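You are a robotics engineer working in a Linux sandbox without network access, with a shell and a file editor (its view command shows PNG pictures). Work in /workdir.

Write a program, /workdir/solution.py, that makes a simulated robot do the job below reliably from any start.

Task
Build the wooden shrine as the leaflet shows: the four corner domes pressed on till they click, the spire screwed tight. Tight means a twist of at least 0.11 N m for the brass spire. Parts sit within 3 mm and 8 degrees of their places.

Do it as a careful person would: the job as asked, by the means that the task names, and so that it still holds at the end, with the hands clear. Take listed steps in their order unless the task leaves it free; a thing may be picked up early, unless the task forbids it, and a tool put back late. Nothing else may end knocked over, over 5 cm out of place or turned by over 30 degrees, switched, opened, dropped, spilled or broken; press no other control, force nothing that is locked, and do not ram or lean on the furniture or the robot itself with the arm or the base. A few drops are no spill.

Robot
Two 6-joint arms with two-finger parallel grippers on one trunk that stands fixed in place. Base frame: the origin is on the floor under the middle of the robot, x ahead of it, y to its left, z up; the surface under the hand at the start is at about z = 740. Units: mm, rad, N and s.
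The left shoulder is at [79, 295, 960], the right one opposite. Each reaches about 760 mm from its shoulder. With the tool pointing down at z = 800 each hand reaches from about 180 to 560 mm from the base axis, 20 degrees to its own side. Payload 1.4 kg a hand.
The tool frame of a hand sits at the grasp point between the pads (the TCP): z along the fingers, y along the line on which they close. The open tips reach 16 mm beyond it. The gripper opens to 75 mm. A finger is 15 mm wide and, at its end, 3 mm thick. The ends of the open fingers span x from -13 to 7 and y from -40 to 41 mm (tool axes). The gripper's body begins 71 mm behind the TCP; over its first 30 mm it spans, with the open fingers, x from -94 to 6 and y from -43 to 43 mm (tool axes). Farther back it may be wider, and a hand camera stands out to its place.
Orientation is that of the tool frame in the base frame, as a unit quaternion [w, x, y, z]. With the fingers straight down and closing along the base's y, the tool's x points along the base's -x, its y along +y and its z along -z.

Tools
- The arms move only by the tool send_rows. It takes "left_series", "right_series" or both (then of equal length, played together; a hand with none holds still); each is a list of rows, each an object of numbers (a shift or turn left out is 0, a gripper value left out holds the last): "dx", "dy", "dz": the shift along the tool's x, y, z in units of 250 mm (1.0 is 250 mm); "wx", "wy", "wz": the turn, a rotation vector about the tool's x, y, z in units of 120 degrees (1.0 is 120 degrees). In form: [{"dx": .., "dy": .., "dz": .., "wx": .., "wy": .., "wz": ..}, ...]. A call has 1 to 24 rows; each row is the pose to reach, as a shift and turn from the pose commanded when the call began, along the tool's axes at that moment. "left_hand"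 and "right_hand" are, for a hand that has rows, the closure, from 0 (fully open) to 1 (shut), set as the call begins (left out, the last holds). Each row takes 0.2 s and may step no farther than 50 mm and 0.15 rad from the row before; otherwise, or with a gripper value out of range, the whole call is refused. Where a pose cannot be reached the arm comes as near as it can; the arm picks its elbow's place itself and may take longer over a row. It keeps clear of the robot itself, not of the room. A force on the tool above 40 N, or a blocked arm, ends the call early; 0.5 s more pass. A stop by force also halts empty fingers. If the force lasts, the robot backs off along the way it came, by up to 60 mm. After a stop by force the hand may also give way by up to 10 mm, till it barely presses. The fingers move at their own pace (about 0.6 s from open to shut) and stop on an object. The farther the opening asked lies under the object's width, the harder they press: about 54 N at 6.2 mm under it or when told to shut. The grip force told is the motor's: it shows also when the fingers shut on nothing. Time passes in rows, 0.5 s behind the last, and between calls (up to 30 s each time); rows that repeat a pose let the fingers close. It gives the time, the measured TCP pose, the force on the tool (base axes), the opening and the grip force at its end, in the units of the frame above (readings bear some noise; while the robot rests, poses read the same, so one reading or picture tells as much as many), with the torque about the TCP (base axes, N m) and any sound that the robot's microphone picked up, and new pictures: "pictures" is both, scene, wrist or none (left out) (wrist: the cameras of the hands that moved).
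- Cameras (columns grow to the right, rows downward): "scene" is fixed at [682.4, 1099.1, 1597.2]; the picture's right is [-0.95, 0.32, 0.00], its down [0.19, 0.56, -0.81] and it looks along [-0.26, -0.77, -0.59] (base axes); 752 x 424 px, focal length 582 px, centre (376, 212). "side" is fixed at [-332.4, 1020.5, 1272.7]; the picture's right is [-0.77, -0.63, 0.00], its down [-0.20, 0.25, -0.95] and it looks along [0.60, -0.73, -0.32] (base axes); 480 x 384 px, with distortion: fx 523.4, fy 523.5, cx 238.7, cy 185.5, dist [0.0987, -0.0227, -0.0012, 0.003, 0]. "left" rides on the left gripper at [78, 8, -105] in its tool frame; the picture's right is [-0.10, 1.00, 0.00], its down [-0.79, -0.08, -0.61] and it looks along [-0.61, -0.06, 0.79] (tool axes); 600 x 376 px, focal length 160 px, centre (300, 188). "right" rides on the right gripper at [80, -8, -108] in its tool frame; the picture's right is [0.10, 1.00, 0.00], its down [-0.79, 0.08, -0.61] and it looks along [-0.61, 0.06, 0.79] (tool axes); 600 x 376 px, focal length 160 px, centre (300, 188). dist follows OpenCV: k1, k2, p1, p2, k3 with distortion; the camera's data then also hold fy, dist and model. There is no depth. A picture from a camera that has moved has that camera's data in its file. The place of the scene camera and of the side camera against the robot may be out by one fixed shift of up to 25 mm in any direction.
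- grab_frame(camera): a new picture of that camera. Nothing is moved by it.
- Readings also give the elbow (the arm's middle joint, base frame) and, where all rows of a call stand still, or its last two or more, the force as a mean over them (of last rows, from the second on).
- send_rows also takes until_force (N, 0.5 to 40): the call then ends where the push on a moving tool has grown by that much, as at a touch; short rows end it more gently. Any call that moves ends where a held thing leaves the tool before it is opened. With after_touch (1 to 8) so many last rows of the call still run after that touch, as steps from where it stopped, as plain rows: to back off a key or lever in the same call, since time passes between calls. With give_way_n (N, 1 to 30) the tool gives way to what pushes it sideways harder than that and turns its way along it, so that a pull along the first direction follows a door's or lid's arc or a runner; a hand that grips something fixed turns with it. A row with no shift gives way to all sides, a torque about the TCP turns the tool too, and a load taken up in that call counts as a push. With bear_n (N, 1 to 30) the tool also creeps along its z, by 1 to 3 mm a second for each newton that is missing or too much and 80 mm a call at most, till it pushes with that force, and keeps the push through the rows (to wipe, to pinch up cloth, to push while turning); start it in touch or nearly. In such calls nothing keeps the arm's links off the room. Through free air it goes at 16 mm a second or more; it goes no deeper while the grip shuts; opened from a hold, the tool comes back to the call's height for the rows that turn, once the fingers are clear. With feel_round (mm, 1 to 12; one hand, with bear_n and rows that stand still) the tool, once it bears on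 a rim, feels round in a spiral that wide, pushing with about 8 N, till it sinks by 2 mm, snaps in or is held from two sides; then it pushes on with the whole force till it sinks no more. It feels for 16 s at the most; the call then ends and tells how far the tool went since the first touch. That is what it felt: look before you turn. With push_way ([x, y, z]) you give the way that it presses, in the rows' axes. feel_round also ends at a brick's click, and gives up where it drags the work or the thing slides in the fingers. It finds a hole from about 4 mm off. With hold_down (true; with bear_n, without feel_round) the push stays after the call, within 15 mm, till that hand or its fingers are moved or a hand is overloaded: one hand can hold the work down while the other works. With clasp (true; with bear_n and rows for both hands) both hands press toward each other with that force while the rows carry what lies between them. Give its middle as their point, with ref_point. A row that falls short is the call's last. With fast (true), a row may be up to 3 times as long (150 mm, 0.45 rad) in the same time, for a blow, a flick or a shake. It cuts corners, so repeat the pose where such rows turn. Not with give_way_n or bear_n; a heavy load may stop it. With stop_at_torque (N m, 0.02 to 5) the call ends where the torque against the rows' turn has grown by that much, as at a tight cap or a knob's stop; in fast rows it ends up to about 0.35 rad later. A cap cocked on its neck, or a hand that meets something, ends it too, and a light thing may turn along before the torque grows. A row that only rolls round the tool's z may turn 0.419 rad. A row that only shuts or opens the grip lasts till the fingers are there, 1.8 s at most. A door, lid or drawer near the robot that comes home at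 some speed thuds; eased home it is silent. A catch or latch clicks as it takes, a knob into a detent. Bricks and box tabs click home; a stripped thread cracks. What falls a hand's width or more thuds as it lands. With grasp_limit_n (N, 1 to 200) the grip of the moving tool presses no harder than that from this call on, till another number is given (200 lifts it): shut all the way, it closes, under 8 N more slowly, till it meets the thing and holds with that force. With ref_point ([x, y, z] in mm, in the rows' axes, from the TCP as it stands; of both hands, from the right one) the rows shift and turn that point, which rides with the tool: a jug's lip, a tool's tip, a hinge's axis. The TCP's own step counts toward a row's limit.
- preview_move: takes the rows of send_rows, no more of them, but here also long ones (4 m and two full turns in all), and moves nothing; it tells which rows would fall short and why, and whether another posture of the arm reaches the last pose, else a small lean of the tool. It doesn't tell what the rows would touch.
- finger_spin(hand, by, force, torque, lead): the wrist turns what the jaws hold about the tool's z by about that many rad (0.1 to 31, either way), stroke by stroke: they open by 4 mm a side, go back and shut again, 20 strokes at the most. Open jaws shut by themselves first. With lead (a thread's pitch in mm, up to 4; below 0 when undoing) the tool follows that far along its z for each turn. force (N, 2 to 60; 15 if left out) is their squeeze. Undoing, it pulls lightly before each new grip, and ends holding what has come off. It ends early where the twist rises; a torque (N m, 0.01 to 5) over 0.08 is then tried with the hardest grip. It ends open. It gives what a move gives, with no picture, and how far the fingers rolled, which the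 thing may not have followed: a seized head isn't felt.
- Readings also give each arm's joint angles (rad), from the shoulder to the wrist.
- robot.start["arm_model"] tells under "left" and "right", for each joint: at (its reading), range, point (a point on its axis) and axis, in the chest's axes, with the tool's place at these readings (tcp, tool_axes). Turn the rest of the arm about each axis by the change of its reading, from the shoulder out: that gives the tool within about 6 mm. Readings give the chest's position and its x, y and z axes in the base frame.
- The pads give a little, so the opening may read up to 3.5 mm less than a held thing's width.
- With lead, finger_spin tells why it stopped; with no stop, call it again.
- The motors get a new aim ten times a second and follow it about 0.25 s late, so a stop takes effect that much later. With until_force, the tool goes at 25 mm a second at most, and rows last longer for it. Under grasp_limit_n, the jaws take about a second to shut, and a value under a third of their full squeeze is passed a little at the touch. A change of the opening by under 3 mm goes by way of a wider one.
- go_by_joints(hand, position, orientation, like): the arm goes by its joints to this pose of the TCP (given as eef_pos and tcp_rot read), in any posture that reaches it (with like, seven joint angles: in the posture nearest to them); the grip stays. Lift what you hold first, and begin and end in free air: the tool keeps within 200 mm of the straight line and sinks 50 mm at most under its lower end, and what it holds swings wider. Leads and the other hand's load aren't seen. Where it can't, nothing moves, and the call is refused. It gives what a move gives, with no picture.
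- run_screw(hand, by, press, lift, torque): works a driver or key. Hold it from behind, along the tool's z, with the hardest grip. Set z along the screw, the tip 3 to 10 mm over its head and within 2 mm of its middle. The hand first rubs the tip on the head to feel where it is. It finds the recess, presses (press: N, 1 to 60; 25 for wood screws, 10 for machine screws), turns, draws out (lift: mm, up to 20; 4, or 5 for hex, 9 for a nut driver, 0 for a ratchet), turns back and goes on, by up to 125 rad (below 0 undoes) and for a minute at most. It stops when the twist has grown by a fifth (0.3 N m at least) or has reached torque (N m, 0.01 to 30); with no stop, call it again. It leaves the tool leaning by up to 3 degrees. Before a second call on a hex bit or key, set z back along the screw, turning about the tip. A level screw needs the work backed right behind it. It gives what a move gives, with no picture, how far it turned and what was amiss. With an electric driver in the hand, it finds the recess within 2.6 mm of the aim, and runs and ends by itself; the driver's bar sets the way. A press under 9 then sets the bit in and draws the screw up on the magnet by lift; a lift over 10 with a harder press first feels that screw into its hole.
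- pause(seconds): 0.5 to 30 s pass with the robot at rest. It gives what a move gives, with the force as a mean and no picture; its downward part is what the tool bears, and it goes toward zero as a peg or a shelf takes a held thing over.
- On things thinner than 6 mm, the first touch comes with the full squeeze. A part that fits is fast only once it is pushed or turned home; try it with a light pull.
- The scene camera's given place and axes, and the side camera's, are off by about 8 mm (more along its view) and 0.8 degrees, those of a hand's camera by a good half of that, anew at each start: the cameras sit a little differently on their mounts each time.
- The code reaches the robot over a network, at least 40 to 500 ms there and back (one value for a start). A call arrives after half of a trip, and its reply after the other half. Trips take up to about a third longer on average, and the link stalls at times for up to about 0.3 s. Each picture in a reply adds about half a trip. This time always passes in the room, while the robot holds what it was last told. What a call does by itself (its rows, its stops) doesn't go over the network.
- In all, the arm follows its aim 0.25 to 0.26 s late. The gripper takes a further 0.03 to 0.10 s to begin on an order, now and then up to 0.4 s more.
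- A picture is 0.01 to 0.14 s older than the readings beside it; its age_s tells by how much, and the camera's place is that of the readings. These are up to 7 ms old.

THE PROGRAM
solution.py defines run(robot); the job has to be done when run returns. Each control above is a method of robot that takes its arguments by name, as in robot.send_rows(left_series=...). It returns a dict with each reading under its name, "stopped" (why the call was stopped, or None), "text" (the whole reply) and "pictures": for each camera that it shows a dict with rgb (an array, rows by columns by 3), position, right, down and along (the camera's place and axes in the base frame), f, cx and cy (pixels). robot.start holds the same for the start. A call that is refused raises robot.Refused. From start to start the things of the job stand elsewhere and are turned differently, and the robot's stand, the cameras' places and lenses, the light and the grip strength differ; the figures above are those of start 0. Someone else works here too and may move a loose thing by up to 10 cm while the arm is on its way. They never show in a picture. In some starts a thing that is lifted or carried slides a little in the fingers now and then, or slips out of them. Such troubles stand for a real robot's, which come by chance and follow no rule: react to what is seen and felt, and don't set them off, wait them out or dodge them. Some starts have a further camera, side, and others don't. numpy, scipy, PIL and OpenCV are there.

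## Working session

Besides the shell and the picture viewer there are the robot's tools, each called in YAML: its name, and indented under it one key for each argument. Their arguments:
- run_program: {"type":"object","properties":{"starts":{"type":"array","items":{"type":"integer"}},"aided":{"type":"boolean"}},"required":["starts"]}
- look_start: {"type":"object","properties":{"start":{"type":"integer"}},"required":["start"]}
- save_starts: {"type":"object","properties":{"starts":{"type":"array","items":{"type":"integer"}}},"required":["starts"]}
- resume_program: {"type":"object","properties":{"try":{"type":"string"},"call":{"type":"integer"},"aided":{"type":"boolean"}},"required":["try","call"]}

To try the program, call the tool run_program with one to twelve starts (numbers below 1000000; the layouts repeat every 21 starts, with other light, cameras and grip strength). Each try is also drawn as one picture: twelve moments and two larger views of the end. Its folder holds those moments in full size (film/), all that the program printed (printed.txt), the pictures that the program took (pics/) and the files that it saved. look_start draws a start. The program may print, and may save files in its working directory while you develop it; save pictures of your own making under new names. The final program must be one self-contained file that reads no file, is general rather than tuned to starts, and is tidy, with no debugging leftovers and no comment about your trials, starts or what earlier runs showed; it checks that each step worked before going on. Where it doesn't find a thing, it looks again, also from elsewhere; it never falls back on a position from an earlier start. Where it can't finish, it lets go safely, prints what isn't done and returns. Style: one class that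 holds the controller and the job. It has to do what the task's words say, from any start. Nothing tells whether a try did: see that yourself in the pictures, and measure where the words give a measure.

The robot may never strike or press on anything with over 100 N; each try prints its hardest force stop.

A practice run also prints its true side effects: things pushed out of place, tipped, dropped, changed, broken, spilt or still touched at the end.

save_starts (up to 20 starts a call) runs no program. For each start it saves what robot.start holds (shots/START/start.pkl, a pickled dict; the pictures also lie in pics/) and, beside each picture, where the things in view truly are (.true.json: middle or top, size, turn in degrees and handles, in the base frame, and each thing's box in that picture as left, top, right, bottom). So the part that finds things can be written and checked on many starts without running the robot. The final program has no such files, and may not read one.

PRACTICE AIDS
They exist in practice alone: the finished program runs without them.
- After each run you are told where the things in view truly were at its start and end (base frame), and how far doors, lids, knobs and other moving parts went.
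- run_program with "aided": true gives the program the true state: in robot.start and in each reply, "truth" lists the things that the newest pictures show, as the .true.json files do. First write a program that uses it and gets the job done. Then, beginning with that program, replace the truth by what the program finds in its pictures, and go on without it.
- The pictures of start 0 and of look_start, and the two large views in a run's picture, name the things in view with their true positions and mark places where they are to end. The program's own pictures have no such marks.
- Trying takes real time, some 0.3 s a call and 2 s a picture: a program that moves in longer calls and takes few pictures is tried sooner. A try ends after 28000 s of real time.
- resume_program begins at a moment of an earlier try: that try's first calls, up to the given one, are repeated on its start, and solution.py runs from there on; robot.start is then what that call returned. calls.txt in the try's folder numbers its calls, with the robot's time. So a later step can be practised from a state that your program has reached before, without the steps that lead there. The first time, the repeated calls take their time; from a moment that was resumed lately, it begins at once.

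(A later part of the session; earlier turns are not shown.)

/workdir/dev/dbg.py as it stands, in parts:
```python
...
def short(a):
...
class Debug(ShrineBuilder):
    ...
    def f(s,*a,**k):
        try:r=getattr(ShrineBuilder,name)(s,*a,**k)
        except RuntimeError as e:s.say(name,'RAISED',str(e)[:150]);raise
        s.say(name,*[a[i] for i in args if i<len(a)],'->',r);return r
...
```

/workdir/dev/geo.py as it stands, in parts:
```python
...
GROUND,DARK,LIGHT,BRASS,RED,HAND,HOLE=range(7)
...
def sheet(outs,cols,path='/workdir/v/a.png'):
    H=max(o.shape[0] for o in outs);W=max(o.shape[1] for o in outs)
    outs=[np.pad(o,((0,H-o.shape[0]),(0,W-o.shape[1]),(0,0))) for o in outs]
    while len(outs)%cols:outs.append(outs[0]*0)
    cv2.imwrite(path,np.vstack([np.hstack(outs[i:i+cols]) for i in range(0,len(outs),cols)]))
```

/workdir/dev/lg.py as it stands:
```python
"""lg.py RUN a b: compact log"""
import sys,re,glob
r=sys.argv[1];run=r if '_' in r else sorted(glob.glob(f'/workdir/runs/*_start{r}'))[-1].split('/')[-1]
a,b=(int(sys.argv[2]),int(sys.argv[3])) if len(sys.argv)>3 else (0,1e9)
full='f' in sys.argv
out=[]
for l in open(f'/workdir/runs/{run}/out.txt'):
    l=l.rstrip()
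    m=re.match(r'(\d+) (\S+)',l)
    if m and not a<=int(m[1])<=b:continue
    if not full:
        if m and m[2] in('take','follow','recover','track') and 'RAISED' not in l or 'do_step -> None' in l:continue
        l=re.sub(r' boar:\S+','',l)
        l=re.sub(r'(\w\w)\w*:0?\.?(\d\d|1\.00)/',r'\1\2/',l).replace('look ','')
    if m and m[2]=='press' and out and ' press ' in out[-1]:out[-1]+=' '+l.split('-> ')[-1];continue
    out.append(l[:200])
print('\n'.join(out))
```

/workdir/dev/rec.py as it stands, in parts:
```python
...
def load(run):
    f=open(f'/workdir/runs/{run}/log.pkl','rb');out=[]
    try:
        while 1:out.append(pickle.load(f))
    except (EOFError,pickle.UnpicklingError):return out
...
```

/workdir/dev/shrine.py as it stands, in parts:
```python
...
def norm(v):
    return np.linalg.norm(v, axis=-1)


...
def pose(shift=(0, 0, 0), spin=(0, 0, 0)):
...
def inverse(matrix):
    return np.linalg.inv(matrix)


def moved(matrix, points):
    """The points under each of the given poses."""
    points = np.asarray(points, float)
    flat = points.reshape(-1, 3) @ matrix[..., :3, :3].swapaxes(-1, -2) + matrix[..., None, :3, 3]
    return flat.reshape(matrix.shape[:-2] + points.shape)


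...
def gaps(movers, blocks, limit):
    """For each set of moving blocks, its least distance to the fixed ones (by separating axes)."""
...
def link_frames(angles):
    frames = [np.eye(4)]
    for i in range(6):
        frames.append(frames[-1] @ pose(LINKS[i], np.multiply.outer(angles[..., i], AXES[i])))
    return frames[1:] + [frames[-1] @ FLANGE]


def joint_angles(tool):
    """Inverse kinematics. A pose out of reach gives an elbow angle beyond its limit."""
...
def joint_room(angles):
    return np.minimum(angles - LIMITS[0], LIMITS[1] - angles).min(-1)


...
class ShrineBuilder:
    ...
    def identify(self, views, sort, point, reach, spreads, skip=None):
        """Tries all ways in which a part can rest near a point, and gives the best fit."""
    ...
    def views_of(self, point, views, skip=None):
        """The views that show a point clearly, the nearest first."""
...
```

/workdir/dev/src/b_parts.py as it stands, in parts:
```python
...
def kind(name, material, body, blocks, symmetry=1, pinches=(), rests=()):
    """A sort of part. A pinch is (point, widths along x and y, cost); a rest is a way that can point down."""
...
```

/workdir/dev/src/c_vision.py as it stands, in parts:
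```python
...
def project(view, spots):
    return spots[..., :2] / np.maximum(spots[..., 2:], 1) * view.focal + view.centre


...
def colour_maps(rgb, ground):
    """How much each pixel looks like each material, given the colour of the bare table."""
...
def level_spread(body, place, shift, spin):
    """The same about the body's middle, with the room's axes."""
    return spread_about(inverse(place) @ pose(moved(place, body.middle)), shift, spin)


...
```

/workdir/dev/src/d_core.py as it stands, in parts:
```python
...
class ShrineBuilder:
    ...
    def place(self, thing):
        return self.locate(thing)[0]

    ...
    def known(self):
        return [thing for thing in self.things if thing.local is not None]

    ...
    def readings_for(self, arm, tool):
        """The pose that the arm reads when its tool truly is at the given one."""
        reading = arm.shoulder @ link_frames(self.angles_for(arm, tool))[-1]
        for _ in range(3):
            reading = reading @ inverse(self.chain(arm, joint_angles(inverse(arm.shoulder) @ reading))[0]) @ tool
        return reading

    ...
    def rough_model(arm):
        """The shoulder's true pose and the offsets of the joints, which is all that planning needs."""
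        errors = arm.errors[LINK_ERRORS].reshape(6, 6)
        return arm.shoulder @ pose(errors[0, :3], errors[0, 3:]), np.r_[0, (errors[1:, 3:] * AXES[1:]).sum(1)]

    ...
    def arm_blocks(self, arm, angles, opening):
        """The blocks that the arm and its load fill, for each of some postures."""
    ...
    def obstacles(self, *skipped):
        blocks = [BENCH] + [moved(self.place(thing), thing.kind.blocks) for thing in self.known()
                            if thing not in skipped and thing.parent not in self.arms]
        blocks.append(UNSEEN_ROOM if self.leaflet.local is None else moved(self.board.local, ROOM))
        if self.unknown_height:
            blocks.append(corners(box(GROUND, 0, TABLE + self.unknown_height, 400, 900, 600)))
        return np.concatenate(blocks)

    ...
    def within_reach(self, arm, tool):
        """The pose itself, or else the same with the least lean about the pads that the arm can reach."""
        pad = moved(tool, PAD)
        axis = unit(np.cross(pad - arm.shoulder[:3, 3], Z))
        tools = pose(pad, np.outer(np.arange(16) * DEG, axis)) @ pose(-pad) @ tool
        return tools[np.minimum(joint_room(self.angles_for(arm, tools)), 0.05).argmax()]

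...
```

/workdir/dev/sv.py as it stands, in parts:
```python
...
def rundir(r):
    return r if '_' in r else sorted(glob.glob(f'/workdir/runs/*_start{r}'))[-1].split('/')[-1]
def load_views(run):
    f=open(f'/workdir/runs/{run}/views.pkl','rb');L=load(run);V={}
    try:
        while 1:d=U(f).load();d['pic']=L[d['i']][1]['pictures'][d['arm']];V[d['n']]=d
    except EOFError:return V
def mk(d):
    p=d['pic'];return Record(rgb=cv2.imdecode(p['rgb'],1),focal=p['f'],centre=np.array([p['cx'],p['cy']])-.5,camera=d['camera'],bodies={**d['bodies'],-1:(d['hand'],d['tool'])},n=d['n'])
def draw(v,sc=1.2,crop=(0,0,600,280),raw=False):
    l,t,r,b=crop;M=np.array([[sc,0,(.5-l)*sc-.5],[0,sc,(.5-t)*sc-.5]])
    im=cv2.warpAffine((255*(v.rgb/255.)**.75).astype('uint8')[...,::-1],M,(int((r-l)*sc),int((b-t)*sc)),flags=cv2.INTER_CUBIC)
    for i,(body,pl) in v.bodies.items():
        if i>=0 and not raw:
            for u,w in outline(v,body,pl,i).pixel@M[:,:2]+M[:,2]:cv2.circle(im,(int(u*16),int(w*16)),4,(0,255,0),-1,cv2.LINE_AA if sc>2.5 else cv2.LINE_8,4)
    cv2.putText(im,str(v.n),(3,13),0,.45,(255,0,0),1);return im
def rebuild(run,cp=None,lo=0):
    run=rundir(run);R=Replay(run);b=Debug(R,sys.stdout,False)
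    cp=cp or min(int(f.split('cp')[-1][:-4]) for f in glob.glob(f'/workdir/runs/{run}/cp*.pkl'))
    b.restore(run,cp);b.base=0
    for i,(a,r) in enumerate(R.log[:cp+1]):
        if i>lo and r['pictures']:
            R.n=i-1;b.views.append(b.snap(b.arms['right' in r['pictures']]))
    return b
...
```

```bash
cd /workdir/dev; cat db.py; cat > tr.py <<'E'
"""tr.py RUN a b [name]: aims and readings per call"""
from sv import *
def rd(r,n):return pose(r[n+'_eef_pos'],Rotation.from_quat(np.roll(r[n+'_tcp_rot'],-1)).as_rotvec())
def trace(run):
    L=load(rundir(run));aim={n:rd(L[0][1],n) for n in('left','right')}
    for i,(a,r) in enumerate(L):
        for n in aim:
            if n+'_series' in a:
                v=np.array([a[n+'_series'][-1].get(k,0) for k in ROW_KEYS])*ROW_UNITS
                aim[n]=rd(r,n) if r['stopped'] else aim[n]@pose(v[:3],v[3:])
                yield i,n,a,r,aim[n],rd(r,n)
if __name__=='__main__':
  for i,n,a,r,A,R in trace(sys.argv[1]):
    if int(sys.argv[2])<=i<=int(sys.argv[3]):
        S=inverse(pose((60,300 if n=='left' else -300,960)));qa,q=joint_angles(S@A),joint_angles(S@R)
        t=[t for t in r.get('truth') or [] if len(sys.argv)>4 and sys.argv[4] in t['name']]
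        t=min(t,key=lambda t:norm(t['centre']-R[:3,3])) if t else None
        print(i,len(a[n+'_series']),R[:3,3],A[:3,3]-R[:3,3],'lag',(qa-q)/DEG,'F',np.array(r[n+'_contact_force']),f'room {joint_room(qa):.2f}' if joint_room(qa)<.1 else '',*([np.r_[t['centre'],t['tilt']]] if t else []))
E
python3 tr.py 8 219 246 lamp; cat > kfit.py <<'E'
from tr import *
D=[]
for run in sys.argv[1:]:
  D=[]
  for i,n,a,r,A,R in trace(run):
    S=inverse(pose((60,300 if n=='left' else -300,960)));qa,q=joint_angles(S@A),joint_angles(S@R)
    if joint_room(qa)<.05:continue
    fr=link_frames(q);p=fr[6][:3,3];F=np.array(r[n+'_contact_force']);T=np.array(r[n+'_torque'])
    tau=[f[:3,:3]@ax@(T+np.cross(p-f[:3,3],F)/1000) for f,ax in zip(fr,AXES)]
    D.append(np.r_[q-qa,tau])
  D=np.array(D)
  print(run,*[f'{np.polyfit(D[:,j],D[:,6+j],1)[0]:.0f}({np.corrcoef(D[:,j],D[:,6+j])[0,1]:.2f})' for j in range(6)])
E
python3 kfit.py 8 7 4 3
```

```text
from sv import *
def trace(run):
    L=load(run);rd=lambda r,h:pose(r[h+'_eef_pos'],Rotation.from_quat(np.roll(r[h+'_tcp_rot'],-1)).as_rotvec())
    aim={h:rd(L[0][1],h) for h in('left','right')};out=[]
    for n in range(1,len(L)):
        a,r=L[n];h='left' if 'left_series' in a else 'right';S=inverse(pose((60,300 if h=='left' else -300,960)))
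        w=np.array([a[h+'_series'][-1][k] for k in ROW_KEYS])*ROW_UNITS;A=aim[h]@pose(w[:3],w[3:])
        out.append(Record(n=n,h=h,a0=joint_angles(S@aim[h]),a1=joint_angles(S@A),q0=joint_angles(S@rd(L[n-1][1],h)),q1=joint_angles(S@rd(r,h)),rows=len(a[h+'_series']),w=w,A=A,R=rd(r,h),r=r,dt=r['clock']-L[n-1][1]['clock']))
        aim[h]=rd(r,h) if r['stopped'] else A
    return out
if __name__=='__main__':
  np.set_printoptions(precision=2)
  for run,hi in(('018_start1',999),('018_start10',999),('018_start15',999),('020_start8',999),('020_start0',130)):
    T=[t for t in trace(run) if t.n<hi and t.rows>3 and t.rows<24]
    for h in('left','right'):
        D=np.array([t.a1-t.a0 for t in T if t.h==h])/DEG;E=np.array([t.a1-t.q1 for t in T if t.h==h])/DEG
        p=np.array([np.median(E[D[:,j]>2,j]) for j in range(6)]);m=np.array([np.median(E[D[:,j]<-2,j]) for j in range(6)])
        s=np.array([1.48*np.median(np.abs(np.r_[E[D[:,j]>2,j]-p[j],E[D[:,j]<-2,j]-m[j]])) for j in range(6)])
        print(run,h[0],'band',(p-m)/2,'mid',(p+m)/2,'sd',s)
  for t in trace('020_start8')[202:221]:print(t.n,t.rows,f'{t.dt:.1f}','dA',(t.a1-t.a0)/DEG,'dQ',(t.q1-t.q0)/DEG,'lag',(t.a1-t.q1)/DEG)
219 1 [ 409.9 -222.9  822.2] [1.9 0.5 2.3] lag [-0.1 -0.  -0.4  0.3  0.3  0. ] F [-1.9  0.3  0. ]  [ 411. -221.  803.    2.]
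220 1 [ 411.7 -223.   824. ] [1.9 0.6 3. ] lag [-0.1 -0.2 -0.3  0.1  0.5 -0.1] F [ 2.3 -1.6 -0.9]  [ 413. -221.  805.    2.]
222 2 [ 414.  -222.3  822.4] [-0.5 -0.5 -1.4] lag [-0.3  0.4  0.1 -0.1  0.6  0.4] F [ 0.5 -1.9  2.8]  [ 415. -221.  804.    2.]
223 2 [ 414.5 -223.4  820.1] [-2.5 -0.2 -5.2] lag [-0.2  0.8  0.4 -0.4  0.4  0.4] F [ 0.2 -0.4  3.4]  [ 416. -220.  801.    2.]
224 1 [ 414.4 -222.9  819.8] [-4.3 -0.8 -7.7] lag [-0.   0.9  0.5 -0.3 -0.4  0.4] F [-2.7  0.   2.8]  [ 416. -220.  801.    1.]
225 7 [ 413.  -223.8  819.6] [-5.3 -2.1 -8. ] lag [-0.2  1.3 -0.4  1.6 -0.5  0.9] F [-0.5  2.   2.8]  [ 415. -219.  801.    4.]
226 7 [ 417.  -220.2  820.1] [-3.8 -1.3 -7.6] lag [ 0.4  0.6  0.6 -0.4 -1.5  0.3] F [-0.2 -2.   4.2]  [ 418. -218.  802.    2.]
227 7 [ 414.  -222.   819.4] [-7.1 -4.4 -7.9] lag [-0.3  0.7  0.3  1.1 -1.2  0. ] F [1.  1.2 2.5]  [ 416. -217.  801.    4.]
228 7 [ 417.4 -219.   820.2] [-3.6 -1.7 -7.6] lag [ 0.4  0.5  0.6 -0.5 -1.7 -0.1] F [ 1.  -2.7  4. ]  [ 418. -217.  802.    1.]
229 7 [ 413.6 -222.   819.4] [-7.7 -4.8 -8. ] lag [-0.4  0.7  0.2  1.6 -1.1  0.3] F [0.2 0.3 4.4]  [ 416. -217.  801.    5.]
230 7 [ 417.7 -218.6  820.2] [-3.2 -1.5 -7.6] lag [ 0.3  0.7  0.5 -0.3 -1.4  0.5] F [ 2.1 -2.1  3.7]  [ 418. -217.  802.    2.]
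231 7 [ 413.  -223.   819.3] [-7.6 -4.6 -7.9] lag [-0.2  0.5  0.2  1.6 -1.6  0.3] F [-0.9  0.4  2.6]  [ 415. -218.  801.    5.]
232 7 [ 419.5 -217.2  820.2] [-4.  -2.5 -7.7] lag [ 0.3  0.7  0.3  0.2 -1.6  0.5] F [-0.6 -1.1  1.1]  [ 420. -215.  802.    2.]
233 1 [ 418.  -219.5  820.2] [-7.9 -4.2 -8.1] lag [-0.4  0.5  1.   0.4 -0.8  0.4] F [ 3.2 -0.1  2.1]  [ 419. -216.  802.    1.]
235 4 [ 414.9 -219.4  828. ] [3.3 0.1 4.6] lag [ 0.  -0.4 -0.5  0.3  0.1 -0. ] F [ 1.5 -0.1 -2.1]  [ 416. -216.  809.    1.]
237 1 [ 411.7 -224.7  823.6] [ 0.3 -0.8  1.2] lag [-0.1 -0.4  0.3 -0.3 -0.1 -0.3] F [ 1.1 -0.5 -0.1]  [ 412. -221.  805.    1.]
239 2 [ 411.1 -224.8  819.9] [ 1.2 -0.8 -1. ] lag [-0.1  0.2  0.1 -0.5 -0.1 -0.3] F [-0.9 -0.7  4.6]  [ 412. -222.  801.    1.]
240 2 [ 412.6 -222.7  819.9] [ 0.5 -2.7 -7. ] lag [-0.2  1.1  0.2 -1.1 -0.5  0.1] F [ 1.3 -1.6  2.1]  [ 414. -221.  801.    1.]
241 1 [ 413.5 -224.2  819.6] [-0.6 -2.6 -8.6] lag [-0.   1.1  0.3 -1.  -1.   0.3] F [-3.2  0.9  3.4]  [ 414. -220.  801.    0.]
242 7 [ 417.5 -222.3  819.6] [-1.5 -3.3 -8.4] lag [ 0.3  0.7  0.4 -0.6 -2.1  0.5] F [-1.4 -1.4  5.2]  [ 418. -220.  802.    2.]
243 7 [ 415.3 -223.7  819.7] [-5.7 -4.7 -9.1] lag [-0.2  0.9  0.2  0.9 -1.5  0.3] F [-0.9  1.8  4. ]  [ 418. -219.  802.    4.]
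244 7 [ 419.6 -220.9  820.2] [-2.8 -4.3 -8.8] lag [ 0.2  0.6  0.7 -0.7 -2.1  0.1] F [ 3.5 -3.3  0.2]  [ 420. -219.  802.    2.]
245 7 [ 415.9 -223.7  819.9] [-7.4 -4.9 -9.5] lag [-0.3  0.7  0.7  0.6 -1.3 -0.1] F [-0.1  0.4  2.6]  [ 418. -219.  802.    4.]
246 7 [ 420.7 -221.3  820.2] [-3.3 -3.3 -8.7] lag [ 0.3  0.6  0.5 -0.4 -2.1  0.2] F [ 0.3 -2.2  4.6]  [ 421. -219.  802.    2.]
8 20(0.18) 49(0.52) 30(0.22) 7(0.08) 8(0.45) 3(0.12)
7 21(0.20) 36(0.39) 61(0.40) -11(-0.09) -1(-0.04) 3(0.11)
4 14(0.10) 18(0.18) 45(0.32) 13(0.12) 6(0.26) 5(0.17)
3 31(0.24) 49(0.44) 67(0.33) -4(-0.04) 2(0.12) 3(0.07)
```

```bash
cd /workdir/dev; python3 lg.py 1 133 300 | cut -c1-130 | grep -v "^... r pl.*ra[5-9]" | head -60; python3 lg.py 4 160 330 | grep -v "^... [rl] " | cut -c1-130;  python3 lg.py 7 147 520 | grep -v "^... [rl] "| cut -c1-130
```

```text
134 r pl83/0.5/0.1 ro64/0.1/0.0 se72/0.1/0.8
134 aside 0.7 above 1.7 angle 0.2
137 aside 1.2 above 2.2 angle 0.3
138 r pl85/1.1/0.1 ro54/0.2/0.0 se76/1.0/0.8
138 aside 0.7 above 0.6 angle 0.8
138 == step 1 back screen cpu 133 clock 389.70
138 plan back screen1 -> <right w6 c6.4 last=True [ 539.8 -106.3  772.5] y-180 t0.0 lean30>
141 r pl00/0.0/0.0 ro00/0.0/0.0 ba67/0.4/0.4
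143 r pl00/0.0/0.0 ro00/0.0/0.0 ba48/0.1/0.1
147 r pl00/0.0/0.0 ro00/0.0/0.0 ba74/0.7/0.6
150 r pl80/0.6/0.1 ro55/0.2/0.0 ba72/0.4/0.1
152 r pl78/0.7/0.1 ro56/0.2/0.0 ba79/0.3/0.0
156 press -> 0.02
157 r pl74/0.6/0.1 ro48/0.1/0.0 ba76/0.4/0.4
157 aside 0.1 above 0.3 angle 0.4
160 aside 1.4 above 0.7 angle 0.4
161 r pl75/1.1/0.3 ro44/0.2/0.0 ba65/0.2/0.2
161 aside 0.2 above 0.1 angle 0.2
161 == step 2 railing cpu 135 clock 426.90
161 plan railing2 -> <right w6 c7.1 last=True [448.7 -48.5 772.4] y-90 t0.1 lean30>
163 r pl76/1.3/0.1 ro00/0.0/0.0 ra34/0.0/0.0
163 take RAISED the railing is not where it was
163 do_step RAISED the railing is not where it was
167 r pl83/0.7/0.1 ro00/0.0/0.0
169 r pl72/1.1/0.2
169 plan railing2 -> <right w6 c7.6 last=True [448.7 -48.7 772.4] y-90 t0.1 lean30>
171 r pl75/0.9/0.1 ro42/0.1/0.0 ra32/0.0/0.0
171 take RAISED the railing is not where it was
171 do_step RAISED the railing is not where it was
175 r pl85/0.9/0.2 ro00/0.0/0.0
177 r pl72/1.0/0.1
177 plan railing2 -> <right w6 c8.2 last=True [448.6 -48.7 772.5] y-90 t0.0 lean30>
179 r pl73/1.0/0.1 ro43/0.1/0.0 ra34/0.0/0.0
179 take RAISED the railing is not where it was
179 do_step RAISED the railing is not where it was
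183 r pl84/0.6/0.1 ro00/0.0/0.0
185 r pl70/0.7/0.1
185 plan railing2 -> <right w6 c7.7 last=True [492.5 -48.5 772.5] y-90 t0.0 lean40>
187 r pl70/0.5/0.2 ra38/0.0/0.0
189 r pl54/0.7/0.1 ro00/0.0/0.0 ra31/0.0/0.0
206 press -> -0.46
207 aside 1.0 above 0.1 angle 0.3
210 aside 1.2 above 0.6 angle 0.3
211 aside 0.1 above -0.1 angle 0.3
211 == step 3 railing cpu 139 clock 513.40
211 plan railing3 -> <right w6 c6.2 last=True [ 492.6 -164.4  772.5] y90 t0.1 lean40>
215 r pl00/0.0/0.0 ro00/0.0/0.0 ra42/0.1/0.1
227 press -> 0.53
228 aside 1.5 above 1.1 angle 0.4
231 aside 1.3 above 1.7 angle 0.3
232 aside 0.4 above -0.1 angle 0.4
232 == step 4 lamp cpu 141 clock 543.50
232 plan lamp4 -> <right w21 c5.7 last=True [410.  -49.2 779.6] y-30 t0.1 lean20>
234 r pl71/1.7/0.2 ro00/0.0/0.0 la69/0.1/0.2
236 r pl68/0.5/0.1 ro00/0.0/0.0 la68/0.1/0.3
240 r pl70/0.3/0.0 ro00/0.0/0.0 la75/0.4/0.9
242 r pl71/0.5/0.1 ro83/0.1/0.1 la73/0.1/0.7
246 r pl72/0.2/0.1 ro87/0.2/0.0 la78/0.1/0.3
250 press -> -3.71
251 r pl74/0.3/0.0 ro90/0.1/0.0 la82/0.2/0.6
166 press -> -0.86
167 aside 0.8 above -0.3 angle 0.6
170 aside 2.6 above 0.7 angle 1.0
171 aside 0.5 above -0.2 angle 0.2
171 == step 2 railing cpu 146 clock 378.00
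171 plan railing2 -> <left w6 c6.4 last=True [517.1  15.2 772.7] y76 t0.1 lean40>
187 press -> 8.94 8.19 10.25 8.72 10.23 8.35 10.09 8.22 10.32
197 aside 7.8 above 11.3 angle 1.2
208 press -> 9.74 9.39 10.78 9.45 10.63 9.58 11.38 12.48 10.77
218 aside 6.1 above 9.8 angle 1.6
227 press -> 10.76 10.17 11.53 10.20 11.29 10.46 11.06 10.16 11.85
237 aside 7.4 above 12.3 angle 1.6
238 do_step RAISED the railing does not go in
250 press -> 11.19 11.21 12.89 12.02 13.00 11.96 13.19 12.08 13.47
260 aside 3.7 above 10.7 angle 1.7
271 press -> 11.81 12.03 13.08 12.36 14.21 12.36 14.11 12.07 14.29
281 aside 7.5 above 13.1 angle 2.9
288 press -> 12.98 14.51 12.13 14.58 12.20 14.16 12.44 13.68 12.47
298 aside 3.5 above 13.9 angle 1.7
299 do_step RAISED the railing does not go in
308 press -> 15.55 15.26 16.31 14.94 16.34 15.14 16.36 15.08 16.26
318 aside 8.3 above 15.2 angle 3.0
328 press -> 17.02 16.52
329 FAIL out of time
329 == end cpu 155 clock 579.40
147 identify [v147 v145 v133 v130] dome [461.8 120.1 749. ] -> <0.50 460 [463.4 119.5 749.4] y6 t0.2>
147 identify [v147 v145 v133 v130] spire [461.8 120.1 749. ] -> <0.29 722 [463.  118.7 746.7] y-7 t0.2>
147 register dome14 <0.50 460 [463.4 119.5 749.4] y6 t0.2> -> None
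147 == step 0 seat cpu 133 clock 370.60
147 plan seat0 -> <right w40 c6.5 last=True [441.8 -12.9 776.4] y180 t0.1 lean20>
166 press -> 6.66 7.29 8.79 7.77 8.66 7.36 8.87 7.95 9.09
176 aside 5.1 above 8.6 angle 1.5
182 press -> 7.88 7.73 8.46 7.35 8.06 7.80 8.69 7.29 8.35
192 aside 5.8 above 8.3 angle 1.6
202 press -> 1.21
203 aside 0.5 above 2.1 angle 0.7
204 do_step RAISED the seat does not go in
215 press -> 1.85
216 aside 0.6 above 2.3 angle 0.4
228 press -> 1.15
229 aside 0.3 above 1.9 angle 0.2
232 aside 0.8 above 2.9 angle 0.2
233 aside 1.0 above 1.0 angle 0.7
233 == step 1 back screen cpu 138 clock 465.70
233 plan back screen1 -> <right w6 c6.4 last=True [487.  -13.3 772.4] y-0 t0.1 lean30>
237 take RAISED the back screen is not where it was
237 do_step RAISED the back screen is not where it was
248 identify [v248 v246 v243] spire [206.6  40.6 740. ] -> <0.40 471 [194.2  68.4 752.8] y-73 t86.7>
251 r
253 r
274 identify [v272 v274 v259 v266] spire [202.   55.8 740. ] -> <0.49 515 [209.2  55.1 760.5] y-18 t117.8 loose>
277 r
279 r
301 identify [v299 v301 v286 v293] spire [202.   55.4 740. ] -> <0.40 726 [197.1  55.9 738.3] y7 t0.7>
301 plan back screen1 -> <right w6 c6.7 last=True [486.7 -13.4 772.3] y-0 t0.1 lean20>
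323 press -> 8.11 -0.39
327 aside 0.1 above -0.5 angle 0.2
330 aside 0.5 above -0.2 angle 0.2
331 aside 0.9 above 0.2 angle 0.8
331 == step 2 railing cpu 151 clock 622.20
331 plan railing2 -> <left w6 c6.0 last=True [440.3  45.1 772.3] y90 t0.1 lean40>
348 press -> -0.97
349 aside 1.5 above -0.3 angle 0.3
352 aside 1.5 above -0.1 angle 0.3
353 aside 0.4 above -0.3 angle 0.3
353 == step 3 railing cpu 154 clock 650.10
353 plan railing3 -> <right w6 c7.2 last=True [395.4 -70.5 772.5] y-90 t0.0 lean30>
374 press -> 8.27 10.08 8.76 10.79 8.98 10.79 8.96 11.02 9.19
391 press -> 8.46 8.78 8.34 9.15 8.68 8.93 8.75 8.85 8.87
409 press -> 8.13 8.99 9.82 7.96 10.11 8.53 10.28 8.94 10.67
420 do_step RAISED the railing does not go in
433 press -> 8.33 8.68 8.26 8.52 8.02 8.94 8.76 8.70 8.55
450 press -> 8.35 8.28 8.79 8.43 8.68 8.76 8.74 9.15 9.12
467 press -> 8.03 8.28 10.23 8.85 10.31 8.64 10.78 8.70 11.10
478 do_step RAISED the railing does not go in
491 press -> 8.66 8.92 9.95 8.79 10.09 8.65 10.07 8.52 10.48
509 press -> 8.55 9.19
510 FAIL out of time
510 == end cpu 161 clock 851.30
```

```bash
cd /workdir/dev; python3 tr.py 4 181 210 rail; python3 sv.py 4 181 184 197 203 260 318 s=1.6 c=150,30,450,250 k=3
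```

```text
181 15 [515.3  19.9 849.4] [-0.1  1.4 -1.8] lag [ 0.   0.2 -0.   0.1  0.4  0.2] F [-1.7  1.   1.5]  [517.  13. 828.   1.]
183 2 [515.8  23.8 834.1] [ 0.2  2.  -4. ] lag [ 0.1  0.5 -0.2  0.1  0.3 -0. ] F [ 4.9 -5.  -0.1]  [517.  18. 812.   1.]
185 2 [516.1  23.3 830. ] [ 0.3  2.1 -4.7] lag [ 0.1  0.6 -0.1  0.   0.2 -0.2] F [-0.2  0.4  0.8]  [518.  17. 808.   1.]
186 1 [517.2  23.8 828.3] [-0.7  1.9 -6.3] lag [ 0.1  0.7  0.1 -0.1  0.  -0.1] F [-0.8  0.   1.5]  [519.  18. 807.   1.]
187 1 [518.1  23.6 827.7] [-2.4  1.9 -7.3] lag [ 0.   0.8 -0.1  0.4 -0.1 -0.1] F [-6.1  3.9  1.9]  [520.  17. 806.   1.]
188 7 [518.3  21.8 826.5] [-5.4  6.2 -6.4] lag [0.1 0.  0.8 0.9 0.6 0. ] F [-3.8  3.6  0.3]  [523.  17. 805.   4.]
189 7 [520.9  19.3 829.3] [-2.1  3.2 -8.5] lag [ 0.3  1.  -0.3  0.7 -0.3 -0. ] F [-1.9  0.6  2.4]  [522.  14. 807.   2.]
190 7 [519.2  22.1 827. ] [-6.9  6.5 -7.1] lag [-0.1 -0.1  0.9  1.   0.7 -0.3] F [ 5.6 -3.8  0.1]  [523.  17. 805.   4.]
191 7 [520.9  20.3 829.3] [-1.3  1.7 -8.5] lag [ 0.3  1.1 -0.4  0.4 -0.9 -0.3] F [-3.9  2.4  0.9]  [522.  15. 807.   2.]
192 7 [518.6  22.5 826.6] [-6.9  7.  -6.6] lag [ 0.1 -0.1  0.7  1.5  0.4 -0.7] F [ 4.8 -2.3  1. ]  [523.  17. 805.   5.]
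193 7 [521.8  18.7 829.2] [-1.5  2.7 -8.4] lag [ 0.3  1.1 -0.4  0.7 -0.4  0.1] F [-2.5  2.4  1.2]  [523.  13. 807.   2.]
194 7 [517.2  23.6 826.4] [-6.3  6.4 -6.5] lag [-0.   0.2  0.1  2.   0.8  0. ] F [ 3.6 -2.1  0.5]  [521.  17. 805.   5.]
195 7 [522.9  18.1 829.4] [-2.   2.4 -8.7] lag [ 0.2  1.1 -0.4  0.7 -0.3  0.3] F [-0.5 -0.3  0.7]  [525.  13. 807.   2.]
196 1 [522.4  19.8 829.8] [-6.7  5.7 -9.4] lag [ 0.2  0.4  0.7  1.  -0.2 -0.2] F [ 4.5 -3.9  2.6]  [525.  13. 808.   2.]
198 4 [520.5  21.1 833.9] [ 1.9 -1.2  6.9] lag [ 0.  -0.6 -0.3  0.2 -0.  -0. ] F [-1.   1.5 -1.2]  [522.  15. 812.   1.]
200 1 [515.5  23.2 831.9] [-0.8  0.3  1.8] lag [-0.  -0.5  0.4 -0.1 -0.1 -0. ] F [ 7.7 -4.9 -1.6]  [517.  17. 809.   0.]
202 1 [514.5  23.6 830.8] [ 2.1 -0.6  5.5] lag [ 0.1 -0.6  0.1 -0.4  0.  -0. ] F [-0.7  0.  -1.1]  [516.  18. 809.   0.]
203 1 [517.6  22.3 835.1] [ 1.3 -0.1  3.6] lag [ 0.  -0.5  0.2 -0.4  0.1 -0.1] F [ 6.3 -4.4 -2.1]  [519.  16. 813.   0.]
204 1 [516.8  22.9 833.4] [ 1.2 -0.2  3.4] lag [ 0.  -0.4  0.2 -0.4  0.1 -0.1] F [ 1.3 -1.9  2.2]  [518.  17. 812.   0.]
206 2 [517.4  22.2 832.8] [ 0.9  0.6 -2. ] lag [ 0.   0.2  0.3 -0.7  0.2 -0.1] F [-0.4 -0.1  0.4]  [519.  16. 811.   1.]
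207 2 [518.7  22.6 828.3] [-0.5  1.  -3.5] lag [ 0.1  0.4  0.  -0.  -0.1 -0.1] F [-7.   4.2  0.5]  [521.  17. 807.   1.]
208 2 [519.2  21.7 827.4] [-2.2  2.3 -8. ] lag [ 0.1  0.7  0.3 -0.1 -0.1 -0. ] F [-1.4  1.   2.1]  [522.  16. 806.   2.]
209 7 [521.2  22.2 826.6] [-6.4  4.7 -7.5] lag [-0.2  0.2  0.5  1.2  0.9  0.3] F [ 2.5 -1.6  0.9]  [525.  16. 805.   5.]
210 7 [522.7  19.1 828.6] [-3.2  1.4 -8.8] lag [ 0.1  0.9 -0.1  0.5 -0.5  0.5] F [-2.6  2.1  0.8]  [525.  14. 807.   2.]
```

View /workdir/v/a.png

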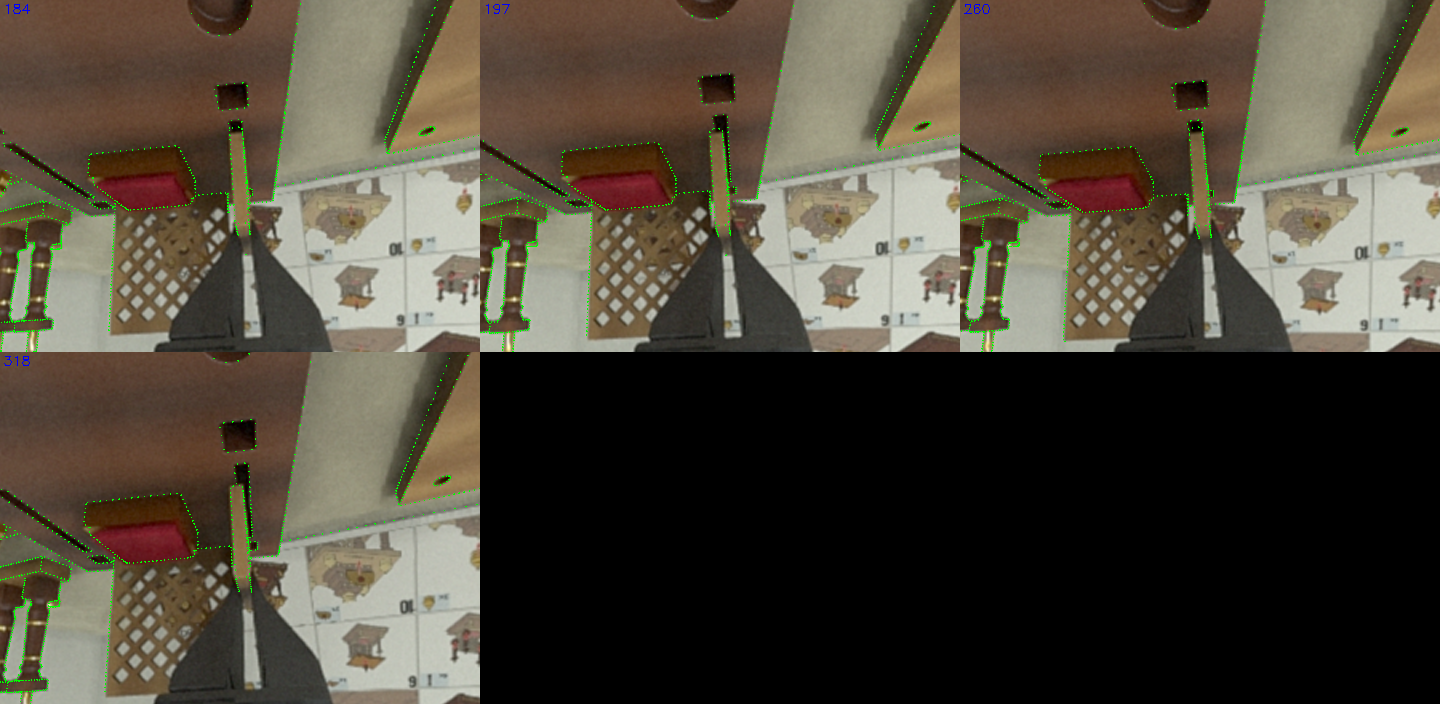

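```bash
cd /workdir/dev; cat > er.py <<'E'
"""er.py RUN a b PART: estimated against true pose of a part, in the plinth's frame"""
from sv import *
NAMES={0:'seat',1:'screen',2:'railing',3:'railing',4:'lamp',5:'lamp',6:'pillar',7:'pillar',8:'pillar',9:'pillar',10:'roof',15:'large',16:'middle',17:'small tow',19:'crest'}
run=rundir(sys.argv[1]);V=load_views(run);L=load(run);k=int(sys.argv[4]);pl=None
for n,d in V.items():
    T=L[d['i']][1]['truth'];pl=next((t for t in T if 'plinth' in t['name']),pl)
    if int(sys.argv[2])<=n<=int(sys.argv[3]) and 138+6*k in d['bodies']:
        body,M=d['bodies'][138+6*k];rel=inverse(d['bodies'][120][1])@M
        e=moved(rel,body.middle);h=inverse(d['tool'])@M
        P=pose(np.array(pl['centre'])-17*Z,Z*(pl['yaw']+90)*DEG)
        ts=[(moved(inverse(P),t['centre']),t) for t in T if NAMES.get(k,'--') in t['name']]
        t=min(ts,key=lambda t:norm(t[0]-e)) if ts else None
        print(n,'est',e,f'tilt {np.arccos(rel[2,2])/DEG:.1f}','true',*((t[0],t[1]['tilt']) if t else ()),'in hand',h[:3,3],f'{np.arctan2(h[0,2],-h[2,2])/DEG:.1f}')
E
python3 er.py 4 171 330 2
```

```text
171 est [ -26.8 -176.6   27.2] tilt 0.2 true [ -27.  -176.6   27. ] 0 in hand [205.1  84.8  60.7] -29.1
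174 est [ -26.2 -176.4   27.1] tilt 0.7 true [ -27.  -176.6   27. ] 0 in hand [21.9 -1.8 95.4] -39.4
176 est [ -26.2 -176.7   27.5] tilt 0.1 true [ -27.  -176.6   27. ] 0 in hand [24.9  1.1 47.5] -40.7
180 est [ -28.  -173.3   40. ] tilt 1.3 true [ -28.4 -174.9   40. ] 1 in hand [27.3 -0.1 39.7] -40.6
182 est [15.9 53.8 78.2] tilt 0.3 true [19.4 53.7 79. ] 1 in hand [27.3  0.1 39.6] -40.6
184 est [15.3 58.3 62.4] tilt 0.1 true [18.3 58.6 63. ] 1 in hand [27.2  0.1 39.5] -40.4
197 est [23.5 55.9 59.3] tilt 1.2 true [27.2 55.5 59. ] 2 in hand [26.7  0.2 39.1] -40.7
199 est [21.2 56.9 63.4] tilt 0.7 true [23.8 56.8 63. ] 1 in hand [26.4  0.2 39.2] -40.4
201 est [14.  58.1 60.4] tilt 0.4 true [18.3 58.6 60. ] 0 in hand [27.1  0.2 38.9] -40.3
205 est [15.6 57.6 63.1] tilt 0.1 true [19.5 57.9 63. ] 0 in hand [27.4  0.3 38.7] -40.4
218 est [22.1 58.1 57.8] tilt 1.5 true [25.8 57.3 57. ] 2 in hand [27.3  0.3 38.4] -40.5
220 est [18.7 58.4 62.7] tilt 0.5 true [22.6 57.6 62. ] 1 in hand [27.4  0.3 38.3] -40.5
224 est [16.2 58.1 64.5] tilt 0.6 true [19.5 57.9 63. ] 1 in hand [27.1  0.3 38.4] -40.3
237 est [23.1 55.7 60.3] tilt 1.6 true [27.2 55.5 59. ] 2 in hand [27.4  0.3 38.1] -40.5
244 est [14.6 58.8 68.8] tilt 0.7 true [19.3 58.8 68. ] 1 in hand [27.7  0.3 38. ] -40.5
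248 est [14.9 58.6 61.6] tilt 0.2 true [19.5 57.9 60. ] 1 in hand [27.7  0.3 37.8] -40.4
260 est [19.7 58.7 58.7] tilt 1.7 true [24.6 58.  57. ] 2 in hand [27.9  0.4 37.5] -40.4
262 est [17.2 59.2 64.8] tilt 1.0 true [22.4 58.5 63. ] 1 in hand [28.2  0.4 37.3] -40.5
266 est [18.  58.8 64.8] tilt 0.7 true [23.4 58.8 63. ] 1 in hand [28.2  0.4 37.2] -40.3
269 est [16.  59.  61.2] tilt 0.4 true [21.4 58.3 59. ] 1 in hand [27.8  0.4 37.2] -40.0
281 est [22.6 54.5 61.1] tilt 2.9 true [27.7 53.6 59. ] 2 in hand [27.   0.4 37.4] -39.2
283 est [19.  55.1 62.3] tilt 1.9 true [24.3 54.9 60. ] 1 in hand [26.9  0.5 37.4] -38.9
286 est [16.  56.9 61.5] tilt 0.1 true [20.9 56.1 59. ] 1 in hand [26.7  0.4 37.2] -38.8
298 est [19.4 58.9 61.9] tilt 1.6 true [23.4 58.8 58. ] 1 in hand [24.6  0.4 37.3] -38.2
305 est [14.5 58.7 69. ] tilt 0.4 true [17.3 58.4 65. ] 2 in hand [24.2  0.3 37.6] -37.6
307 est [16.5 57.1 64.1] tilt 0.9 true [19.7 56.9 60. ] 2 in hand [23.8  0.3 38.1] -36.8
318 est [23.8 55.1 63.2] tilt 3.0 true [26.5 54.3 59. ] 1 in hand [23.   0.3 38.4] -35.5
320 est [22.1 55.8 65. ] tilt 2.7 true [25.3 55.1 60. ] 2 in hand [22.8  0.3 38.3] -35.3
324 est [17.3 55.2 64.9] tilt 0.8 true [20.2 54.9 60. ] 4 in hand [22.8  0.3 38.2] -35.1
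328 est [17.1 57.1 65. ] tilt 0.7 true [19.7 56.9 60. ] 4 in hand [22.9  0.3 38. ] -35.1
```

```bash
cd /workdir/dev; python3 sv.py 4 174 176 180 182 184 s=3.5 c=260,60,340,220 k=5
```

```text
(no output)
```

View /workdir/v/a.png

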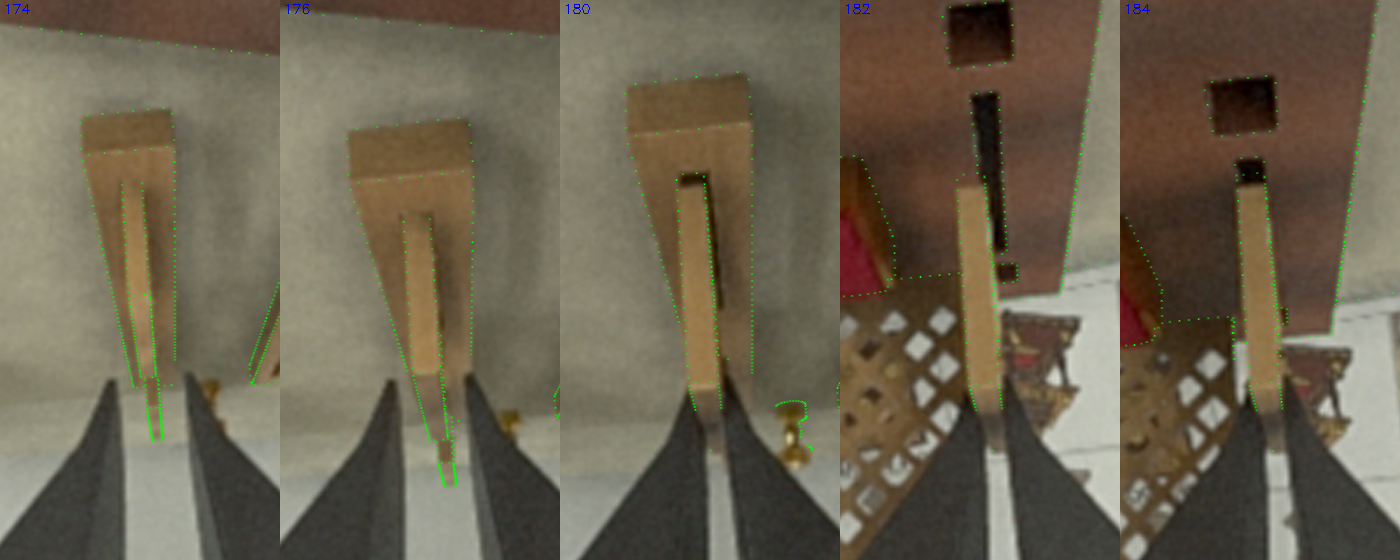

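```bash
cd /workdir/dev; cat > tmp.py <<'E'
from sv import *
b=rebuild('8',326,999)
arm=b.arms[1];st=b.steps[6];part=arm.held
tool=b.place(st.base)@pose(Z*(st.rise+8))@st.leg.goal@inverse(part.local)
goal=joint_angles(inverse(arm.shoulder)@b.readings_for(arm,b.within_reach(arm,tool)))
np.set_printoptions(precision=2)
print(arm.angles,goal,joint_room(goal),b.rough_model(arm)[1])
for q in(arm.angles,goal):
    r=joint_angles(pose(np.outer([30,70,120,180],Z))@link_frames(q)[-1]);print(joint_room(r))
    for t in b.known():
        if t is not part:
            g=gaps(b.arm_blocks(arm,q[None],22),moved(b.place(t),t.kind.blocks),40)[0]
            if g<40:print(short(t),g)
    tk=np.r_[q[0],TUCKED[1:5],q[5]]
    print(gaps(b.arm_blocks(arm,np.linspace(q,tk,20),22),b.obstacles(),40))
    print([moved(arm.shoulder@link_frames(x)[-1]@part.local,np.zeros(3)).round() for x in np.linspace(q,tk,8)])
E
python3 tmp.py; python3 lg.py 7 120 148 | grep -i "spire" | cut -c1-150
```

```text
[-0.17  0.51  0.03 -1.25  0.09  0.14] [ 0.26  0.88 -0.79 -0.33  0.66  1.26] 0.29913128471856765 [ 0.    0.    0.    0.01  0.02 -0.  ]
[1.11 0.96 0.75 0.4 ]
board-2 9.519211880409784
pillar7 28.940187819245352
[ 9.52 20.7  31.65 31.11 32.21 37.53 40.   40.   40.   40.   40.   40.   40.   40.   40.   40.   40.   40.   40.   40.  ]
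[array([ 576., -378.,  773.]), array([ 542., -376.,  804.]), array([ 504., -373.,  833.]), array([ 462., -369.,  862.]), array([ 417., -365.,  889.]), array([ 369., -361.,  915.]), array([ 317., -356.,  939.]), array([ 263., -350.,  961.])]
[ 0.12 -0.1  -0.18 -0.26]
plinth-3 23.327447687875747
seat0 26.487772065090894
back screen1 4.426579105468306
railing2 6.243596243277807
[ 4.43 -6.41 -7.39 -1.5   5.04 12.16 19.83 28.04 36.75 40.   40.   40.   40.   40.   40.   40.   40.   40.   40.   40.  ]
[array([545., -98., 803.]), array([ 531., -130.,  837.]), array([ 513., -164.,  869.]), array([ 490., -199.,  899.]), array([ 464., -235.,  927.]), array([ 435., -271.,  951.]), array([ 403., -308.,  973.]), array([ 370., -343.,  990.])]
143 identify [v141 v143 v128 v135] spire [201.8  55.1 740. ] -> <0.38 728 [197.   56.5 738.5] y5 t0.4>
147 identify [v147 v145 v133 v130] spire [461.8 120.1 749. ] -> <0.29 722 [463.  118.7 746.7] y-7 t0.2>
```

```bash
cd /workdir/dev; cat > at.py <<'E'
"""at.py RUN x,y,z n1 n2 ... : crops about a point"""
from sv import *
V=load_views(rundir(sys.argv[1]));out=[];o=dict(a.split('=') for a in sys.argv if '=' in a);R=int(o.get('r',35))
for a in sys.argv[2:]:
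    if ',' in a:p=np.array(eval(a),float)
    elif a.isdigit():
        v=mk(V[int(a)]);u,w=project(v,moved(inverse(v.camera),p));out.append(draw(v,float(o.get('s',3.4)),(u-R,w-R,u+R,w+R),'raw' in sys.argv))
geo.sheet(out,min(6,len(out)))
E
python3 at.py 7 197,56,755 141 143 299 301 463,119,760 147 145; grep register ../runs/022_start7/out.txt | cut -c1-100 | tail -8
```

```text
86 register large tier15 <0.60 1711 [445.8 404.9 747.3] y32 t6.4> -> None
86 register middle tier16 <0.54 1373 [618.9 278.  739.6] y168 t0.9> -> None
116 register lamp4 <0.75 582 [203.8 -83.  740.4] y4 t0.5> -> None
116 register dome11 <0.74 558 [ 244.6 -190.   749.2] y4 t0.1> -> None
116 register dome12 <0.65 487 [ 353.6 -128.   749. ] y0 t0.4> -> None
116 register dome13 <0.64 413 [194.1 241.6 740.2] y-0 t0.2> -> None
116 register lamp5 <0.50 601 [282.1  14.1 749.1] y0 t0.5> -> None
147 register dome14 <0.50 460 [463.4 119.5 749.4] y6 t0.2> -> None
```

View /workdir/v/a.png

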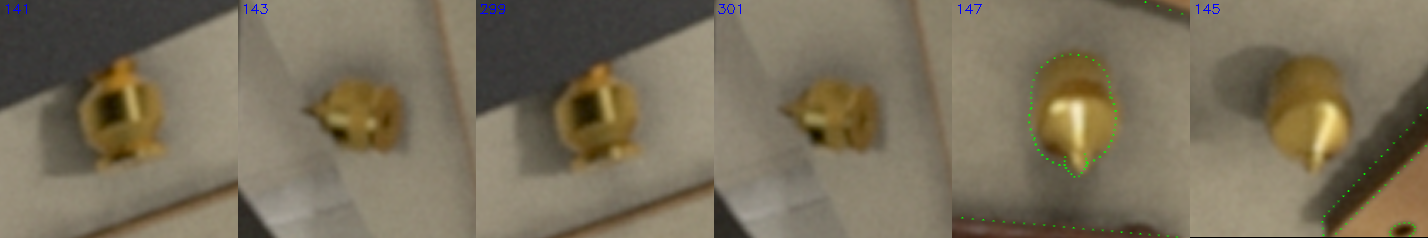

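```bash
cd /workdir/dev; cat > tmp.py <<'E'
from sv import *
V=load_views(rundir('7'));out=[]
for n,p in((141,(197,56,755)),(143,(197,56,755)),(147,(463,119,760)),(145,(463,119,760))):
    v=mk(V[n]);g=V[n]['ground'];m=colour_maps(v.rgb,g);u,w=project(v,moved(inverse(v.camera),np.array(p,float))).astype(int)
    logs=np.log(cv2.GaussianBlur(v.rgb*(g.mean()/g).astype('f4'),(0,0),.7)+5)[w-8:w+8,u-8:u+8].reshape(-1,3)
    r,y=logs[:,0]-logs[:,1],logs[:,1]-logs[:,2]
    print(n,V[n]['arm'],g.round(3)*100,np.percentile(np.degrees(np.arctan2(y,r)),[10,50,90]),np.median(y),np.median(r))
    out+=[cv2.resize(v.rgb[...,::-1],None,fx=.6,fy=.6),cv2.resize(np.dstack([m[BRASS],m[LIGHT],m[DARK]]),None,fx=.6,fy=.6)]
geo.sheet(out,4)
b=rebuild('7',147,117)
vs=b.views_of(np.array([197,56,760.]),b.views)[:4]
f=b.identify(vs,SPIRE,np.array([201,55,740.]),12,[((4, 4, 1), (0.5, 0.5, 8)), ((4, 4, 5), (9, 9, 8))])
for v in vs:print(v.n,v.arm.name,short(fit([v],SPIRE.shape,f.place,level_spread(SPIRE.shape,f.place,1.5,.4))),short(fit([v],SPIRE.shape,f.place,level_spread(SPIRE.shape,f.place,5,3))))
E
python3 tmp.py
```

```text
141 left [108.3 100.   79.7] [73.2 77.  79.1] 0.8204526 0.18886817
143 left [109.1 100.   78.9] [72.6 75.7 79.1] 0.7574849 0.19051552
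147 left [108.9 100.   79.2] [73.4 76.9 82. ] 0.6454885 0.15350676
145 left [108.8 100.   79.3] [74.1 76.3 80.4] 0.7201642 0.17725062
147 identify [v141 v143 v128 v147] spire [201.  55. 740.] -> <0.35 658 [187.4  50.9 755.2] y13 t86.4>
141 left <0.19 141 [187.2  51.8 754.6] y13 t86.4> <0.30 133 [188.8  53.3 742.9] y13 t85.4>
143 left <0.18 122 [186.3  51.  755.4] y13 t86.4> <0.22 120 [183.7  49.7 749.6] y11 t86.5>
128 right <0.42 106 [187.6  50.7 755.2] y13 t86.4> <0.44 108 [185.4  52.1 752.5] y9 t82.6>
147 left <0.49 289 [187.2  50.9 755.2] y12 t86.6> <0.47 280 [186.4  51.  754.9] y0 t86.6>
```

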